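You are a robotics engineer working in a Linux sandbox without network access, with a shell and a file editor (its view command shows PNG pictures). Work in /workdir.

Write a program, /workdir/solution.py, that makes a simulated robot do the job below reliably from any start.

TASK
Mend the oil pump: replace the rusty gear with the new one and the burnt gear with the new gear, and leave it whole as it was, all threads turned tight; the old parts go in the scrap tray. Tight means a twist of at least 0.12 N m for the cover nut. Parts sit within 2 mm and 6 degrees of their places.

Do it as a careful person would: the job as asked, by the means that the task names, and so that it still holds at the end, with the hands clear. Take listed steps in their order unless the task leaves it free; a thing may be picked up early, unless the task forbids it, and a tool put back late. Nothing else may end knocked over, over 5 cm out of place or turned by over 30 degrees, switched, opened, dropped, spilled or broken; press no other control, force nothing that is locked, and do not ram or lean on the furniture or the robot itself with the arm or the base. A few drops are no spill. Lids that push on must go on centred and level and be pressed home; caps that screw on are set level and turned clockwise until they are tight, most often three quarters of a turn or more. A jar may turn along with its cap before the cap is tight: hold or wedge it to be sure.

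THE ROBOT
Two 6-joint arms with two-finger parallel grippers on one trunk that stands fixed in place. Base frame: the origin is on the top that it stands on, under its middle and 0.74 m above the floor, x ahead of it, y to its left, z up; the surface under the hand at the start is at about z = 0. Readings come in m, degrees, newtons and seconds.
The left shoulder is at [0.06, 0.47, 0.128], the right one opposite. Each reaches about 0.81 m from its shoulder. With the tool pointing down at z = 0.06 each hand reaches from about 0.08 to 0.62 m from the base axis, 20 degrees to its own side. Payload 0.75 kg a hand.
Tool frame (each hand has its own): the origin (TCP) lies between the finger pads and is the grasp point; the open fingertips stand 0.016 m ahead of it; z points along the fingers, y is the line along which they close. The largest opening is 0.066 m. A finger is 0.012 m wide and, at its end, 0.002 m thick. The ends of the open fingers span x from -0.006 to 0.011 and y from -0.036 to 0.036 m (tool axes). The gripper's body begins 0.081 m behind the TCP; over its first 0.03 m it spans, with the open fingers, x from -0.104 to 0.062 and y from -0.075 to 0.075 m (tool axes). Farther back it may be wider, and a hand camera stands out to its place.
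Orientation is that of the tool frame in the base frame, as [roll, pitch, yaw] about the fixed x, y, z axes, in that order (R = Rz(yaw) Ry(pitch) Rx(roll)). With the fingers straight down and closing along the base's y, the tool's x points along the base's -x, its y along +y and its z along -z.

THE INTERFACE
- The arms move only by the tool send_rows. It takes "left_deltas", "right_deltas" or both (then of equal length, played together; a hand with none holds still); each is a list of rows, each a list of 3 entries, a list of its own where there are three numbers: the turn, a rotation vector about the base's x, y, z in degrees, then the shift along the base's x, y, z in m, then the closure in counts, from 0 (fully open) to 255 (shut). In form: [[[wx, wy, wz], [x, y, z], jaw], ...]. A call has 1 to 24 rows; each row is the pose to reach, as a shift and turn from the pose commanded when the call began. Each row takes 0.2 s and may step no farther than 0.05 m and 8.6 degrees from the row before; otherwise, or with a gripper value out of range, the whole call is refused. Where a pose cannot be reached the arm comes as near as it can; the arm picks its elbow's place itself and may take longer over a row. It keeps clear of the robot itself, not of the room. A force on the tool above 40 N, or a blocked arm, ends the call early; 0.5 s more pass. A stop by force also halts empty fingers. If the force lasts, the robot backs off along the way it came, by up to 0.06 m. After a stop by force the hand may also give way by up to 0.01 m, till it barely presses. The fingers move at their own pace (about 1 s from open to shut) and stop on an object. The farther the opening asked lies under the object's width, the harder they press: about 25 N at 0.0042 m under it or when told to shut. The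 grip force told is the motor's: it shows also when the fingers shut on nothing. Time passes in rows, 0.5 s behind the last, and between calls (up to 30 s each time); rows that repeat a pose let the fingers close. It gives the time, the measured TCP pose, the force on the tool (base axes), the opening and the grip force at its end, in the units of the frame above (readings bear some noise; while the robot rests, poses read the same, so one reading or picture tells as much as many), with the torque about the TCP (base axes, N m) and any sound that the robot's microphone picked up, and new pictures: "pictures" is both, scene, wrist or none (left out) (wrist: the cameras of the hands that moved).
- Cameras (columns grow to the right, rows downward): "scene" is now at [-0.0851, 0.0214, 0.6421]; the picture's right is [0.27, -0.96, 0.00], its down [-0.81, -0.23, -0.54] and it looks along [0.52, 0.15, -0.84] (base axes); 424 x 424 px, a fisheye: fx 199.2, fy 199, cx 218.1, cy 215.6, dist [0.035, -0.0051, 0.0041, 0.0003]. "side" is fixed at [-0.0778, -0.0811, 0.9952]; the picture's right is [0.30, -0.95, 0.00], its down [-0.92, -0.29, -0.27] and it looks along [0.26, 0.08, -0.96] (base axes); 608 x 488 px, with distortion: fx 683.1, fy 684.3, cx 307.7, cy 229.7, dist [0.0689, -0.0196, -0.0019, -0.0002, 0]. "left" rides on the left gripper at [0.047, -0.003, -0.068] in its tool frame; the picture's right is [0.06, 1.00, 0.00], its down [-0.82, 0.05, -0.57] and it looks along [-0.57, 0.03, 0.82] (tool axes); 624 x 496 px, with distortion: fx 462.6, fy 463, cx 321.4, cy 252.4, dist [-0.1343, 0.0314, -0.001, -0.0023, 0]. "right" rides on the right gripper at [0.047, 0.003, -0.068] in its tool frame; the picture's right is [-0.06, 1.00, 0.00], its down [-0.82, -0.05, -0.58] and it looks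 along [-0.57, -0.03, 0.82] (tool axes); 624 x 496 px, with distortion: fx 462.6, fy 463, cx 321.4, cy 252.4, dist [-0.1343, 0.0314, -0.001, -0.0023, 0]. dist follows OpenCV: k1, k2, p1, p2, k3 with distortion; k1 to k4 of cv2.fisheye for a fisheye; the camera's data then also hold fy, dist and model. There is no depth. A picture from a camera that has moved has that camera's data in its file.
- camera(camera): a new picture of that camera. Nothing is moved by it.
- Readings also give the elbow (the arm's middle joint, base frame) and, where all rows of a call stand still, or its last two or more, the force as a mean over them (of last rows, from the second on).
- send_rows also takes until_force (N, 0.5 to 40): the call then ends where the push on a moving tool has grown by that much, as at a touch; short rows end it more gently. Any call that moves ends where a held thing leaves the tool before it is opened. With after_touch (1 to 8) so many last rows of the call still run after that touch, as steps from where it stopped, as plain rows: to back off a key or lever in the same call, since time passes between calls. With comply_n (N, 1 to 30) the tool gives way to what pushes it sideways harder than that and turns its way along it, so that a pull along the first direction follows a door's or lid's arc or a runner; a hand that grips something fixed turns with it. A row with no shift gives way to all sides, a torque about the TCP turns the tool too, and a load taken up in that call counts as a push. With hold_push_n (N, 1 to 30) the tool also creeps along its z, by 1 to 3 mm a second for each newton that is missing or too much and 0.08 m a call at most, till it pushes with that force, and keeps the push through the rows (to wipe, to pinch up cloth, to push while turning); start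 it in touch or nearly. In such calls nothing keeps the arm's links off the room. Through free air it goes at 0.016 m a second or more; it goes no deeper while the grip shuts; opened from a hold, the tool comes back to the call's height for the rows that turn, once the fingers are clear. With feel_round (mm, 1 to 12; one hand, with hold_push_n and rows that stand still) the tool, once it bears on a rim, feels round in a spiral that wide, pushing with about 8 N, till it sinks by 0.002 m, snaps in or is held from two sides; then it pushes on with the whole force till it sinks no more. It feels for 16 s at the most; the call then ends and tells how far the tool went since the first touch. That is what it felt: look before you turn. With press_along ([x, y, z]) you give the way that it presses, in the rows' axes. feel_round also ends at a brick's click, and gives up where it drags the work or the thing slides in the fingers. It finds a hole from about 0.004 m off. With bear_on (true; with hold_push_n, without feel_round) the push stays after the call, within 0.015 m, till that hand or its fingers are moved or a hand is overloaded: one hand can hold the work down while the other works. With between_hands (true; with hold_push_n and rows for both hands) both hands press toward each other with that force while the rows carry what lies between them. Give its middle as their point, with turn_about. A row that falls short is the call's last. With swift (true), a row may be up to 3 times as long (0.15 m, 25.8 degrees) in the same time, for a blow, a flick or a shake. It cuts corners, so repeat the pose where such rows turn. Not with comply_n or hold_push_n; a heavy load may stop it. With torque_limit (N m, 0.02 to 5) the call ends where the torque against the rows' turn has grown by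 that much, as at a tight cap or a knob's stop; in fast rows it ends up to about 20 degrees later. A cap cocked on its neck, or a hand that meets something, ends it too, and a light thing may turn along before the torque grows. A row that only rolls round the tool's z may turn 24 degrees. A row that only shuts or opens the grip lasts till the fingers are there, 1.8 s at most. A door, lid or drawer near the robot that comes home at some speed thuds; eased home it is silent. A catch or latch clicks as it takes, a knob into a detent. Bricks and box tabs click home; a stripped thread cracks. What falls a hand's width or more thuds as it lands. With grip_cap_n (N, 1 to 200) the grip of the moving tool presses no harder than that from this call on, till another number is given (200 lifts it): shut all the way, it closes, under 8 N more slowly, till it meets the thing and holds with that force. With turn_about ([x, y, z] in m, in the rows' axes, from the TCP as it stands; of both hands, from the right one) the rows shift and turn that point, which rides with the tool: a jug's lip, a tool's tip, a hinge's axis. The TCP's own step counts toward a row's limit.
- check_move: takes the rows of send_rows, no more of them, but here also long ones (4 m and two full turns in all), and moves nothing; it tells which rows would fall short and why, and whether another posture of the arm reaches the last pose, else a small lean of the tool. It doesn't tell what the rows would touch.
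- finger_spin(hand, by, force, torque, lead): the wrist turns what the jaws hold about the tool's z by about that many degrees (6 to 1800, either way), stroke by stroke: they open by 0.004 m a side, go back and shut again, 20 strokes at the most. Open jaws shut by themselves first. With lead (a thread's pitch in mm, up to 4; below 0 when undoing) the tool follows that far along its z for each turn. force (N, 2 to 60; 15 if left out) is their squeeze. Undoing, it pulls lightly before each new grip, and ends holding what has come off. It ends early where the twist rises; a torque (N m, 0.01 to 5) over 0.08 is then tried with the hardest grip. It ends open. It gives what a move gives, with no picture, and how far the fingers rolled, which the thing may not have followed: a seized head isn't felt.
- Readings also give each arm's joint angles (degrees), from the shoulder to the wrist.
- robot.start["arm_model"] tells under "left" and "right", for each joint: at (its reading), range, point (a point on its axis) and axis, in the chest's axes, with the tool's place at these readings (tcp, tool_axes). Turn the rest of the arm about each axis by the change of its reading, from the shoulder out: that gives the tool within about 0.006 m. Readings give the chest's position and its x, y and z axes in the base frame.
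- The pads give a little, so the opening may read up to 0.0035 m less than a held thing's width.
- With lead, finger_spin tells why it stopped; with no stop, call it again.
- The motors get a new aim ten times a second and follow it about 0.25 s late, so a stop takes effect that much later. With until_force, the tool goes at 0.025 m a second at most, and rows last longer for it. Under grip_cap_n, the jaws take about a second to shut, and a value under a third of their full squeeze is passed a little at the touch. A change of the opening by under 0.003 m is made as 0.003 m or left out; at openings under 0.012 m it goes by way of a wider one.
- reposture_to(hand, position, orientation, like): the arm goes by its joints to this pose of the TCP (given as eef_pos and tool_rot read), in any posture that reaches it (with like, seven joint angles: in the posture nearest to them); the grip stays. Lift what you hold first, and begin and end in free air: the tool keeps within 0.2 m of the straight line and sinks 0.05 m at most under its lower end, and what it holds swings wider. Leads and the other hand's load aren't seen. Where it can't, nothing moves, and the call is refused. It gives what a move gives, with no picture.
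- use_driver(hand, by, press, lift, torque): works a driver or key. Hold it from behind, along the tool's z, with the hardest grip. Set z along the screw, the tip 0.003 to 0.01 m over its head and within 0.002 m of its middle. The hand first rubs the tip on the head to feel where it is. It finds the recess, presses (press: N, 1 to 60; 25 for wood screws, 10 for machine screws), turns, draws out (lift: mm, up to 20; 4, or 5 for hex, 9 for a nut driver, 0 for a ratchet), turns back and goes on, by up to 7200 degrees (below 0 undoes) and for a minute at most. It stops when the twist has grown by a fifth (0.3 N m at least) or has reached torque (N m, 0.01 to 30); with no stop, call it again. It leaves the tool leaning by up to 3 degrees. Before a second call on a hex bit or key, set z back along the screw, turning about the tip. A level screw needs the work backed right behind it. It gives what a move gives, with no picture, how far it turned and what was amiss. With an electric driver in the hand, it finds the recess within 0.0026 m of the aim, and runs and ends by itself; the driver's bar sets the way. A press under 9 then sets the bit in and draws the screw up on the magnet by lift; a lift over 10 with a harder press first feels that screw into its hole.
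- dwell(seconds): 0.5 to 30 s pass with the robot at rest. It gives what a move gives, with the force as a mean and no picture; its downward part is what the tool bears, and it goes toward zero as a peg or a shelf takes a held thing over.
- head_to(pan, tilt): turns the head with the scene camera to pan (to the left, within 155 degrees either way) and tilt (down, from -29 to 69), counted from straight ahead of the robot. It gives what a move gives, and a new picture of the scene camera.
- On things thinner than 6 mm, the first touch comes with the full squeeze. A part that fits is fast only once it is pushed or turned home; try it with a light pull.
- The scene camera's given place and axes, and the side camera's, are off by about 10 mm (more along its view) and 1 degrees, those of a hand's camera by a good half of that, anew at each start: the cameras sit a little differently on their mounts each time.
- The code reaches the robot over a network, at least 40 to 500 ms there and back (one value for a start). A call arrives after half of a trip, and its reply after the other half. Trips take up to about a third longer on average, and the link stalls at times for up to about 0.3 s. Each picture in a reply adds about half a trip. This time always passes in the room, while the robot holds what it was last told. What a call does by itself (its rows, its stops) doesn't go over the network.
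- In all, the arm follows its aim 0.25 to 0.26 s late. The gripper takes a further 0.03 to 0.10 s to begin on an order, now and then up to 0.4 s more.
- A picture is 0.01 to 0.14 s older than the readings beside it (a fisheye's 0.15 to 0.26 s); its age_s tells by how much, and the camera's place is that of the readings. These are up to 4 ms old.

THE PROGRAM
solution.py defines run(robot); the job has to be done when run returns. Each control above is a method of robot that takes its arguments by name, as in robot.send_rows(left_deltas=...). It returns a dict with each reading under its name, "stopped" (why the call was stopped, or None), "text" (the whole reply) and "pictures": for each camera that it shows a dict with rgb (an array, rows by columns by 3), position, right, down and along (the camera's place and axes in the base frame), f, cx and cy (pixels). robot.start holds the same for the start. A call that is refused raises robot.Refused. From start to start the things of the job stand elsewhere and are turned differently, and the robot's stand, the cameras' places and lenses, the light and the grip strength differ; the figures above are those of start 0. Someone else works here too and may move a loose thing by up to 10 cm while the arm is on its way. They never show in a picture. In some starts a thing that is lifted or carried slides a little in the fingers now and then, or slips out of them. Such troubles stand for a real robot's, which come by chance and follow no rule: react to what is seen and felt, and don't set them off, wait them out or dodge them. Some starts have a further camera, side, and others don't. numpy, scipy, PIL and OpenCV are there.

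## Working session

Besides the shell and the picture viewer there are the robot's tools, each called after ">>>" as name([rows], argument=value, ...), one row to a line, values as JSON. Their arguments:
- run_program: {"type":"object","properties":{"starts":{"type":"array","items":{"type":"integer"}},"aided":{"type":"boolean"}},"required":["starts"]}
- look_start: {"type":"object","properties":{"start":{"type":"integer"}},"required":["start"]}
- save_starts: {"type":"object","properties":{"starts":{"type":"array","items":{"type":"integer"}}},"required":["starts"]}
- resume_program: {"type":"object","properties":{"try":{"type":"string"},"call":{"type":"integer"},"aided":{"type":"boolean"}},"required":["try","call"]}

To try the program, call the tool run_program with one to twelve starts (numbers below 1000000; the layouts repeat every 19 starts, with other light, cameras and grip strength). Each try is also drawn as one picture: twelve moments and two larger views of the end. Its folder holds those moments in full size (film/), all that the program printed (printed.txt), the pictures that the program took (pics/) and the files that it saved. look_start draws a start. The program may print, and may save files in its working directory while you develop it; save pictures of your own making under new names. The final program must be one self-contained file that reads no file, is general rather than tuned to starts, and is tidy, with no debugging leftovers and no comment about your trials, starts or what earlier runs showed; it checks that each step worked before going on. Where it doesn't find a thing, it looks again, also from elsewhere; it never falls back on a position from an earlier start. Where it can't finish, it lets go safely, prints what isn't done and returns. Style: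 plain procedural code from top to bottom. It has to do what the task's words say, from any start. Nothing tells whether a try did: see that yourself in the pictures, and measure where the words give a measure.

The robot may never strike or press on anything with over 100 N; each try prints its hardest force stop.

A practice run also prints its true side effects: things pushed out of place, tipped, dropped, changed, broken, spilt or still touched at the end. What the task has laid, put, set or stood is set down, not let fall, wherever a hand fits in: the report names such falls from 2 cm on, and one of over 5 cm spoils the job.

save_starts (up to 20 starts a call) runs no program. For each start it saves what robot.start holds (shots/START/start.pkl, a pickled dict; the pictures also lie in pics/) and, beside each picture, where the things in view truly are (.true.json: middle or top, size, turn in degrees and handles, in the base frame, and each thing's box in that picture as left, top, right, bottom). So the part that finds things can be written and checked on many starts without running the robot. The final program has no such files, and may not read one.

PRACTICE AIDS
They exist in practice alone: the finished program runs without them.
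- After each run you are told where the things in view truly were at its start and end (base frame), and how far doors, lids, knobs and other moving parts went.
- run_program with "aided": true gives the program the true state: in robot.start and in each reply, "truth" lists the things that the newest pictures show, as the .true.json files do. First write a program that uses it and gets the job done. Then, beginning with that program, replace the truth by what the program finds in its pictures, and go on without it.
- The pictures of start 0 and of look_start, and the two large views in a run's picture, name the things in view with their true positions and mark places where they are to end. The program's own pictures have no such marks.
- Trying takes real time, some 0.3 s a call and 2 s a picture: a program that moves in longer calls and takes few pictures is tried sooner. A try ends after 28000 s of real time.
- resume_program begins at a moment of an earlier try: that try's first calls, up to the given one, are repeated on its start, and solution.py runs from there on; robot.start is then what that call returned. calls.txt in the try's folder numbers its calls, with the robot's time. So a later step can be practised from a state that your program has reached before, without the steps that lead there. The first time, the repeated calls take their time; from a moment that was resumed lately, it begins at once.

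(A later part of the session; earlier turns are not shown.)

```bash
cd /workdir && cat src/65_job.py src/dev.py exp/full.py tools/build.py tools/env.py tools/tr.sh tools/ed.py
```

```text
# ---------------------------------------------------------------- the nuts

LEAD = 1.25 * MM / (360 * DEG)      # how far a nut rises as it turns
NUT_FREE = 63.5 * MM                # the height of a nut's foot where it leaves the thread
TIGHT = 0.2                         # the twist, beyond that of a running nut, at which tightening ends


def nut_strokes(arm, part, frame):
    """The grip on a nut on a stud at which its counter-clockwise strokes begin, and their angle."""
    for stroke in (120, 60):
        costs = {yaw: crowding(arm, grip_pose(frame, NUT["hold"], NUT["pad"], yaw_of(frame) + yaw * DEG, 0), NUT["opening"],
                               (part["name"], "cover", "stud 1", "stud 2", "stud 3")) for yaw in range(0, 360, 15)}
        cost, first = min((max(costs[(yaw + step) % 360] for step in range(0, stroke + 1, 15)), yaw) for yaw in NUT["yaws"])
        if cost < np.inf:
            trace("strokes", part["name"], first, stroke, cost)
            return grip_pose(frame, NUT["hold"], NUT["pad"], yaw_of(frame) + first * DEG, 0), stroke * DEG
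    raise Stuck(f"there is no room to turn the {part['name']}")


def comes_free(arm):
    """Whether a light pull lifts the gripped nut."""
    start = tool_at(arm)
    for pull, least in ((6 * MM, 1 * MM), (10 * MM, 5.5 * MM)):
        send(arm, [aim_for(arm, joints_near(arm, shifted(start, pull * Z), arm["q"]))] * 2)
        trace("pull", (tool_at(arm)[2, 3] - start[2, 3]) * 1e3)
        if tool_at(arm)[2, 3] - start[2, 3] < least:
            return False
    return True


def turn_nut(arm, nut, angle):
    """Shuts the fingers on a nut on its stud and turns it counter-clockwise by the angle."""
    if arm["asked"]:
        send(arm, [idle(arm), idle(arm), rolled(idle(arm), angle)], [arm["asked"], 0, 0])
    else:
        send(arm, [rolled(arm["aim"], angle)])
    if not NUT["width"] - 3 * MM < arm["gap"] < 2 * NUT_FLANGE + 1 * MM:
        raise Stuck(f"the fingers are not on {nut['name']}")
    nut["pose"][2, 3] = np.clip(nut["pose"][2, 3] + LEAD * angle, COVER_TOP, NUT_FREE)


def reach_nut(arm, goal):
    """Brings the open fingers round a nut on its stud: from above, or by rolling back if they are there."""
    if np.linalg.norm(miss_at(arm, goal, TIP * Z)) > 6 * MM:
        set_gap(arm, NUT["opening"])
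        travel(arm, shifted(goal, HOVER * Z))
        return dive(arm, goal, 12 * MM, TIP * Z)
    back = rolled(idle(arm), arm["q"][5] - joints_near(arm, goal, arm["q"])[5])
    send(arm, [idle(arm)] * 3 + [back], [arm["asked"]] * 2 + [NUT["opening"]] * 2)
    if np.linalg.norm(miss_at(arm, goal, TIP * Z)) > 1.8 * MM:
        trace("  resettle", miss_at(arm, goal, TIP * Z) * 1e3)
        settle(arm, goal, 1.2 * MM)


def unscrew(job, nut):
    """Turns a nut off its stud and lifts it."""
    arm = job["arm"]
    begin, stroke = nut_strokes(arm, nut, nut["pose"])
    grip = inverse(nut["pose"]) @ begin
    for count in range(round(10 * 360 * DEG / stroke)):
        reach_nut(arm, nut["pose"] @ grip)
        turn_nut(arm, nut, stroke)
        if count < 1 or abs(arm["gap"] - NUT["width"]) > 1 * MM: state(arm, "stroke")
        if nut["pose"][2, 3] > NUT_FREE - 1 * MM:
            frame = pose(nut["pose"][:3, 3], tool_at(arm)[:3, :3] @ grip[:3, :3].T)
            held = inverse(tool_at(arm)) @ frame
            if comes_free(arm):
                trace("free after", count + 1, held[:3, 3] * 1e3)
                note_held(job, nut, tool_at(arm) @ held)
                lift(arm, 0, 25 * MM)
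                return check_hold(job)
    raise Stuck(f"{nut['name']} does not come off")


def start_nut(job, nut, seat):
    """Sets the held nut on its stud and turns it until the thread has caught."""
    arm = job["arm"]
    loose = shifted(seat, (NUT_FREE - COVER_TOP) * Z)
    begin, stroke = nut_strokes(arm, nut, loose)
    end = hand_pose(begin[:3, 3], hand_yaw(begin) + stroke)
    for _ in range(4):
        travel(arm, shifted(end, 25 * MM * Z))
        measure_hold(job)
        dive(arm, shifted(end, loose[:3, 3] - apply(end, nut["held"][:3, 3])), 5 * MM, nut["held"][:3, 3])
        sink(arm, 4 * MM)
        audit(job, nut, "on stud")
        frame = flat_pose(*loose[:2, 3], NUT_FREE - LEAD * stroke, yaw_of(tool_at(arm) @ nut["held"]))
        send(arm, [rolled(arm["aim"], -stroke)])
        check_hold(job)
        if not comes_free(arm):
            return release(job, frame)
        lift(arm, 0, 15 * MM)
    raise Stuck(f"{nut['name']} does not catch its thread")


def tighten(job, nut):
    """Runs a nut down in long strokes, and in short steps near its seat, until the twist rises or the flats slip."""
    arm = job["arm"]
    begin, stroke = nut_strokes(arm, nut, nut["pose"])
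    grip, running = inverse(nut["pose"]) @ hand_pose(begin[:3, 3], hand_yaw(begin) + stroke), []
    for count in range(round(10 * 360 * DEG / stroke)):
        reach_nut(arm, nut["pose"] @ grip)
        rest, narrowest = stroke, np.inf
        while rest > 1 * DEG:
            to_go = (nut["pose"][2, 3] - COVER_TOP) / LEAD
            step = np.clip(to_go - 30 * DEG, 5 * DEG, rest)
            turn_nut(arm, nut, -step)
            rest, narrowest = rest - step, min(narrowest, arm["gap"])
            rise = twist(arm) - np.median(running[:15] or [0.08])
            running.append(twist(arm))
            if rise > 0.06: trace("   twist", rise, arm["gap"] * 1e3)
            if rise > TIGHT or rise > TIGHT / 2 and arm["gap"] > narrowest + 0.6 * MM:
                trace("tight after", count, (stroke - rest) / DEG, "running", np.median(running[:15]))
                state(arm, "tight")
                if to_go - step > 360 * DEG:
                    unscrew(job, nut)
                    raise Stuck(f"{nut['name']} binds above its seat")
                set_gap(arm, NUT["opening"])
                note_part(arm, nut, nut["pose"])
                return glide(arm, shifted(tool_at(arm), HOVER * Z))
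    raise Stuck(f"{nut['name']} does not get tight")


# ---------------------------------------------------------------- the steps of the job

def take_off_nut(job, nut):
    if nut["fitted"]:
        unscrew(job, nut)
    put_aside(job, nut)


def take_off_cover(job, cover):
    if cover["fitted"]:
        take(job, cover, upright_grips(cover))
    put_aside(job, cover)


def put_aside(job, part):
    if job["holding"] is part:
        set_down(job)
    else:
        locate(job, part)


def gear_in_seat(view, seat):
    """The pose of the gear in a seat, from the beat of colour round its teeth, and how red it is."""
    hub, teeth = (sample(view["smooth"], project(view, apply(seat, ring((0, 0), radius, GEAR_FACE, 120)))[None])[0]
                  for radius in (11 * MM, 18.5 * MM))
    colour = np.median(hub, 0)
    unlike = np.minimum(np.linalg.norm(teeth - colour, axis=1), 0.4 * np.linalg.norm(colour))
    spin = np.angle(-(unlike * np.exp(2j * np.pi * np.arange(120) / 12)).sum()) / 10
    return seat @ flat_pose(0, 0, 0, spin), colour[0] / colour[2]


def look_inside(job):
    """Notes the old gears in the open pump, the rusty one first."""
    arm, pump = job["arm"], job["pump"]
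    views = look_round(arm, pump[:3, 3] + COVER_FOOT * Z, 30 * MM, (-60, 0, 60, -30, 30), 1)
    if not views:
        raise Stuck("there is no room to look into the pump")
    found = [gear_in_seat(views[0], pump @ flat_pose(0, side * GEAR_APART / 2, GEAR_FOOT)) for side in (1, -1)]
    trace("inside", [(round(yaw_of(inverse(pump) @ frame) / DEG, 1), round(redness, 2)) for frame, redness in found])
    job["seats"] = [frame for frame, _ in sorted(found, key=lambda entry: -entry[1])]
    job["old"] = [make_part(arm, name, OLD_GEAR, seat) for name, seat in zip(("rusty gear", "burnt gear"), job["seats"])]


def scrap(job, gear, end):
    """Takes an old gear to one end (1 or -1) of the scrap tray."""
    arm = job["arm"]
    if gear["fitted"]:
        take(job, gear, upright_grips(gear))
    elif job["holding"] is not gear:
        pick_up(job, gear)
    options = []
    for along_tray, across, swivel, lean in itertools.product((36 * end, 20 * end, 0), (-12, 0, 12), (-20, 0, 20), (39, 48, 57)):
        spot = apply(job["tray"], [along_tray * MM, across * MM, TRAY_FLOOR])
        yaw = np.arctan2(*(spot - SHOULDER)[1::-1]) + swivel * DEG
        options.append((resting_tool(gear, spot, yaw, lean * DEG), (36 - abs(along_tray)) / 8 + abs(across) / 20 + (lean - 39) / 15))
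    goal = best_pose(arm, options, GEAR["opening"], ["tray"])
    if goal is None:
        raise Stuck("the scrap tray is out of reach")
    travel(arm, shifted(goal, HOVER * Z))
    check_hold(job)
    if not tray_in_place(job):
        note_tray(job, [])
        raise Stuck("the scrap tray has moved")
    go(arm, shifted(goal, 10 * MM * Z))
    height = lower(arm, goal)
    trace("in tray", height * 1e3)
    release(job)
    glide(arm, shifted(tool_at(arm), HOVER * Z))
    filled = note_tray(job, [])
    trace("filled", filled * 1e6)


def insert(job, seats, depth):
    """Lowers the held part into one of these like seats, which it enters by this depth."""
    arm, part = job["arm"], job["holding"]
    for wiggle in (0, 4, -4, 0):
        options = [(seat @ inverse(part["held"]), 0.0) for seat in seats]
        goal = best_pose(arm, options, part["kind"]["opening"])
        if goal is None:
            raise Stuck(f"there is no room to fit the {part['name']}")
        seat = goal @ part["held"] @ flat_pose(0, 0, 0, wiggle * DEG if len(seats) > 1 else 0)
        measure_hold(job)
        travel(arm, shifted(seat @ inverse(part["held"]), (depth + 22 * MM) * Z))
        measure_hold(job)
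        goal = seat @ inverse(part["held"])
        dive(arm, shifted(goal, (depth - 4 * MM) * Z), 8 * MM, apply(part["held"], 10 * MM * Z))
        height = lower(arm, goal)
        trace("inserted", part["name"], height * 1e3)
        check_hold(job)
        if height < 2.5 * MM:
            release(job, seat)
            return glide(arm, shifted(tool_at(arm), HOVER * Z))
        lift(arm, depth - height, depth - height + 22 * MM)
    raise Stuck(f"the {part['name']} does not go in")


def fit_gear(job, gear, seat):
    if job["holding"] is not gear:
        pick_up(job, gear)
    insert(job, [seat @ flat_pose(0, 0, 0, k * TOOTH) for k in range(10)], 20 * MM)


def fit_cover(job, cover):
    if job["holding"] is not cover:
        pick_up(job, cover)
    insert(job, [job["pump"] @ flat_pose(0, 0, COVER_FOOT)], 20 * MM)


def fit_nut(job, nut, seat):
    if not nut["fitted"]:
        if job["holding"] is not nut:
            pick_up(job, nut)
        start_nut(job, nut, seat)
    tighten(job, nut)


def recover(job):
    """After a mishap: notes a part that has been lost, and brings the hand up into free air."""
    arm, part = job["arm"], job["holding"]
    relax(arm)
    if part is not None and arm["gap"] < part["kind"]["width"] - 4 * MM:
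        below = apply(tool_at(arm) @ part["held"], part["kind"]["middle"] * Z)
        job["holding"], arm["load"] = None, NO_LOAD
        note_part(arm, part, flat_pose(*below[:2]))
    if job["holding"] is None:
        set_gap(arm, max(arm["gap"] + 8 * MM, NUT["opening"]))
    if clearance(arm, arm["q"]) < ROOMY:
        glide(arm, shifted(tool_at(arm), HOVER * Z))


def persist(job, step, *details):
    """Does a step, and takes it up again after a mishap."""
    for attempt in range(5):
        try:
            if attempt:
                recover(job)
            return step(job, *details)
        except Stuck as trouble:
            print(f"Trouble: {trouble}.")
            trace("TROUBLE", job["arm"]["reply"]["stopped"]); extra(job["arm"])
    raise Stuck("five attempts failed")


def get_ready(robot):
    """Clears the view, finds the things on the bench and calibrates the right arm against the pump."""
    arm, left = make_arm(robot, "right"), make_arm(robot, "left")
    tuck(left)
    take_reading(arm, left["reply"])
    tuck(arm)
    leaflet = find_leaflet(robot)
    if leaflet is not None:
        arm["room"]["leaflet"] = solid(apply(leaflet, LEAFLET), 25 * MM)
    pump, views = find_pump(arm)
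    arm["mat"] = mat_colour(views)
    note_pump_bulk(arm, pump, BOSS_TOP)
    pump, closer = calibrate_at_pump(arm, pump)
    note_pump_bulk(arm, pump, BOSS_TOP)
    views = [place_view(arm, view) for view in views + closer]
    job = dict(arm=arm, pump=pump, lumps={}, holding=None)
    if leaflet is not None:
        note_leaflet(arm, leaflet, views)
    note_tray(job, views)
    note_bench(job, views)
    note_pump_bulk(arm, pump, COVER_FOOT)
    job["cover"] = make_part(arm, "cover", COVER, pump @ flat_pose(0, 0, COVER_FOOT))
    job["studs"] = [pump @ flat_pose(*stud, COVER_TOP) for stud in STUDS]
    job["nuts"] = [make_part(arm, f"nut {index + 1}", NUT, seat.copy()) for index, seat in enumerate(job["studs"])]
    job["new"] = [make_part(arm, f"new gear {index + 1}", GEAR) for index in range(2)]
    return job


def steps_of(job):
    for nut in job["nuts"]:
        yield take_off_nut, nut
    yield take_off_cover, job["cover"]
    yield look_inside,
    for index, end in enumerate((1, -1)):
        yield scrap, job["old"][index], end
        yield fit_gear, job["new"][index], job["seats"][index]
    yield fit_cover, job["cover"]
    for nut, seat in zip(job["nuts"], job["studs"]):
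        yield fit_nut, nut, seat


def run(robot):
    job = get_ready(robot)
    for step in steps_of(job):
        persist(job, *step)
# ================= dev only
import pickle, os, traceback
np.set_printoptions(precision=2, suppress=True, linewidth=220)
LOG = []; LINES = []
CALLS = [0]
def trace(*a):
    s = ' '.join(('%.3f' % x) if isinstance(x, (float, np.floating)) else str(x) for x in a)
    s = '[%d|%d] ' % (CALLS[0], len(LOG) - 1) + ' '.join(s.split()); LINES.append(s)
    if str(a[0]).startswith(('TROUBLE', 'DONE', 'TEXT')): print(s)
class Proxy:
    def __init__(s, r):
        s._r = r; s.start = r.start; s.Refused = r.Refused; s._log('start', {}, r.start)
    def _log(s, name, k, d):
        e = {a: b for a, b in d.items() if a != 'pictures'}
        e['pictures'] = {c: {**{a: b for a, b in p.items() if a != 'rgb'}, 'png': cv2.imencode('.jpg', p['rgb'], [cv2.IMWRITE_JPEG_QUALITY, 97, cv2.IMWRITE_JPEG_SAMPLING_FACTOR, cv2.IMWRITE_JPEG_SAMPLING_FACTOR_444])[1]} for c, p in (d.get('pictures') or {}).items()}
        e['tag'] = name; e['args'] = k; e['call'] = CALLS[0]; LOG.append(e)
    def __getattr__(s, name):
        def f(**k):
            d = getattr(s._r, name)(**k); CALLS[0] += 1; s._log(name, k, d); return d
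        return f
CHECK = {}
import io
class Pk(pickle.Pickler):
    def persistent_id(s, o):
        for n in ('GEAR', 'RUSTY_GEAR', 'BURNT_GEAR', 'NUT', 'COVER'):
            if o is globals()[n]: return n
class Unpk(pickle.Unpickler):
    def persistent_load(s, n): return globals().get(n, RUSTY_GEAR)
def checkpoint(name, job):
    arm = job['arm']; keep = {k: arm.pop(k) for k in ('robot', 'reply')}
    f = io.BytesIO(); Pk(f).dump(job); CHECK[name] = (CALLS[0], f.getvalue()); arm.update(keep)
def restore(robot):
    CALLS[0], data = pickle.loads(__import__('base64').b64decode(STATE)); job = Unpk(io.BytesIO(data)).load()
    job['arm']['robot'] = robot
    if 'AIM' in globals(): CALLS[0], job['arm']['aim'], job['arm']['asked'] = AIM[0], np.array(AIM[1]), AIM[2]
    take_reading(job['arm'], robot.start); return job
def state(arm, tag=''):
    r = arm['reply']; h = arm['hand']; t = tool_at(arm)
    trace(tag, 'tip', apply(t, TIP * Z) * 1e3, 'yaw %.1f tilt %.1f' % (hand_yaw(t) / DEG, 180 - tilt_of(t) / DEG), 'gap %.1f' % (arm['gap'] * 1e3), r[h + '_grip_force'], 'F', r[h + '_ft_force'], 'Mz', r[h + '_moment'][2], r['stopped'])
def extra(arm):
    keep = [l for l in arm['reply']['text'].split('\n') if not l.startswith(('left', 'right_', 'chest', 'head', 't:', 'right joints'))]
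    trace('TEXT', ' / '.join(keep))
def run(robot):
    robot = Proxy(robot)
    try: main(robot)
    except Exception: traceback.print_exc(file=__import__('sys').stdout)
    finally:
        open('trace.txt', 'w').write('\n'.join(LINES) + '\n')
        pickle.dump(LOG, open('log.pkl', 'wb')); pickle.dump(CHECK, open('check.pkl', 'wb'))
def audit(job, part, tag):
    """truth minus estimate, in the program's frame"""
    arm = job['arm']; T = arm['reply'].get('truth')
    if not T or 'fix' not in job: return
    key = {'n': 'cover nut', 'c': 'pump cover', 'r': 'rusty gear', 'b': 'burnt gear'}[part['name'][0]] if not part['name'].startswith('new') else 'new gear'
    frame = tool_at(arm) @ part['held'] if job['holding'] is part else part['pose']
    mine = apply(frame, {'cover nut': [0, 0, .0065], 'pump cover': [.006, 0, .0125]}.get(key, [0, 0, .026]))
    C = [(apply(job['fix'], t['centre']), t) for t in T if t['name'] == key and 'centre' in t]
    if not C: return
    c, t = min(C, key=lambda e: np.linalg.norm(e[0] - mine))
    trace('  AUDIT', tag, part['name'], 'at', mine * 1e3, 'err', ((c - mine) * 1e3).round(1), 'tilt %.0f/%d' % (tilt_of(frame) / DEG, t['tilt']))
def note_truth(job):
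    for e in LOG[:1] + LOG[1:][::-1]:
        c = [t for t in e.get('truth') or [] if t['name'] == 'pump cover' and 'centre' in t]
        if c: job['fix'] = job['pump'] @ inverse(flat_pose(c[0]['centre'][0] - .006, c[0]['centre'][1])); return
def main(robot):
    if 'STATE' in globals(): job = restore(robot); first = job['next']
    else: job = get_ready(robot); first = 0; note_truth(job)
    for k, step in enumerate(steps_of(job)):
        if k < first: continue
        job['next'] = k; checkpoint('s%d' % k, job); trace('=== STEP', k, step[0].__name__, 't', job['arm']['reply']['t'])
        persist(job, *step)
    tuck(job['arm']); trace('DONE')
# build.py exp/x.py [run checkpoint [call]]   -> solution.py (dev build)
import sys,glob,pickle,base64
s=''.join(open(f).read() for f in sorted(glob.glob('/workdir/src/[0-9]*.py')))
s=s.replace('\ndef run(robot):','\ndef run_final(robot):')
s+=open('/workdir/src/dev.py').read()+open('/workdir/exp/common.py').read()+open(sys.argv[1]).read()
if len(sys.argv)>2:
    c=pickle.load(open(f'/workdir/runs/{sys.argv[2]}/check.pkl','rb'))[sys.argv[3]]; call=c[0]
    if len(sys.argv)>4:
        argv=sys.argv; src=s; exec(open('/workdir/tools/env.py').read()); s=src
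        call=int(argv[4]); arm=check(argv[2],argv[3])['arm']; aim=arm['aim']
        for e in load(argv[2]):
            if c[0]<e['call']<=call and e['tag']=='send_rows':
                r=e['args']['right_deltas'][-1]; take_reading(arm,e)
                aim=arm['q'] if e['stopped'] else solve(arm,nudged(chain(arm,aim)[0],np.r_[r[1],np.radians(r[0])]),arm['q']); asked=FULL_GAP*(1-r[2]/255)
        s+='\nAIM=%r\n'%((call,aim.tolist(),asked),)
    s+='\nSTATE=%r\n'%base64.b64encode(pickle.dumps(c)); print('resume call',call)
open('/workdir/solution.py','w').write(s); compile(s,'solution.py','exec')
# dev: exec the src parts into this namespace, helpers for offline work on logs
import glob,pickle,sys
exec(''.join(open(f).read() for f in sorted(glob.glob('/workdir/src/[0-9]*.py'))))
np.set_printoptions(precision=2,suppress=True,linewidth=220)
def trace(*a): print(*[('%.3f'%x) if isinstance(x,(float,np.floating)) else x for x in a])
def state(*a): pass
def checkpoint(*a): pass
def load(r):
    L=pickle.load(open(f'/workdir/runs/{r}/log.pkl','rb'))
    for i,e in enumerate(L):
        if 'right_eef_pos' not in e: L[i]={**{k:v for k,v in L[i-1].items() if k not in('pictures','truth')},**e}
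    return L
import io
class Unpk(pickle.Unpickler):
    def persistent_load(s, n): return globals().get(n, RUSTY_GEAR)
def check(r,name):
    c=pickle.load(open(f'/workdir/runs/{r}/check.pkl','rb'))[name][1]
    return Unpk(io.BytesIO(c)).load() if isinstance(c,bytes) else c
def pic(e,c='right'):
    p=dict(e['pictures'][c]); p['rgb']=cv2.imdecode(p['png'],1); return p
def save(f,rgb): cv2.imwrite(f,np.ascontiguousarray(np.clip(rgb,0,255).astype(np.uint8)[...,::-1]))
def view_of(arm,e):
    arm.setdefault('mat',np.ones(3)); take_reading(arm,e); return place_view(arm,dict(pic(e,arm['hand']),q=arm['q'],gap=arm['gap']))
def montage(T,cols,f='/workdir/tmp/a.png',sc=1):
    T=[cv2.resize(t,None,fx=sc,fy=sc,interpolation=cv2.INTER_AREA if sc<1 else cv2.INTER_CUBIC) for t in T]
    h=max(t.shape[0] for t in T);w=max(t.shape[1] for t in T)
    W=np.zeros((h*((len(T)+cols-1)//cols),w*cols,3),np.uint8)
    for k,t in enumerate(T): W[h*(k//cols):h*(k//cols)+t.shape[0],w*(k%cols):w*(k%cols)+t.shape[1]]=np.clip(t,0,255)
    save(f,W)
def ortho(v,frame,z,x0,x1,y0,y1,res):
    Xg,Yg=np.meshgrid(np.arange(x1,x0,-res),np.arange(y1,y0,-res),indexing='ij')
    return sample(v['rgb'],project(v,apply(frame,np.stack([Xg,Yg,np.full_like(Xg,z)],-1))))
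def overlay(v,shape,frame,sc=2,im=None):
    if im is None: im=cv2.resize(v['rgb'],None,fx=sc,fy=sc,interpolation=cv2.INTER_CUBIC)
    for p in edge_profiles(v,shape,frame,2)[1]: cv2.circle(im,tuple(((p+.5)*sc-.5).round().astype(int)),1,(0,255,0),-1)
    return im
S6=np.array([1e3,1e3,1e3,57.3,57.3,57.3])
def views_of(arm,L,a,b): return [view_of(arm,L[i]) for i in range(a,min(b,len(L))) if 'right' in L[i]['pictures']]
def audit(*a): pass
#!/bin/bash
# tr.sh run from to [grep -v pattern]
awk -F'[][|]' -v a=${2:-0} -v b=${3:-99999} '$2>=a && $2<=b' /workdir/runs/$1/trace.txt | grep -v "${4:-lower\|CHECKP\|resettle\|TEXT}" | sed 's/|[0-9]*\]/]/; s/np.float[0-9]*//g' | cut -c1-190
def sub(f,a,b):
    f='/workdir/src/'+f; s=open(f).read(); assert s.count(a)==1,(f,a,s.count(a)); open(f,'w').write(s.replace(a,b))
def cut(f,a,b,new):
    """replace from marker a up to (not including) marker b (None: the end)"""
    f='/workdir/src/'+f; s=open(f).read(); assert s.count(a)==1,(f,a,s.count(a)); i=s.index(a); j=len(s) if b is None else s.index(b,i+1); open(f,'w').write(s[:i]+new+s[j:])
```

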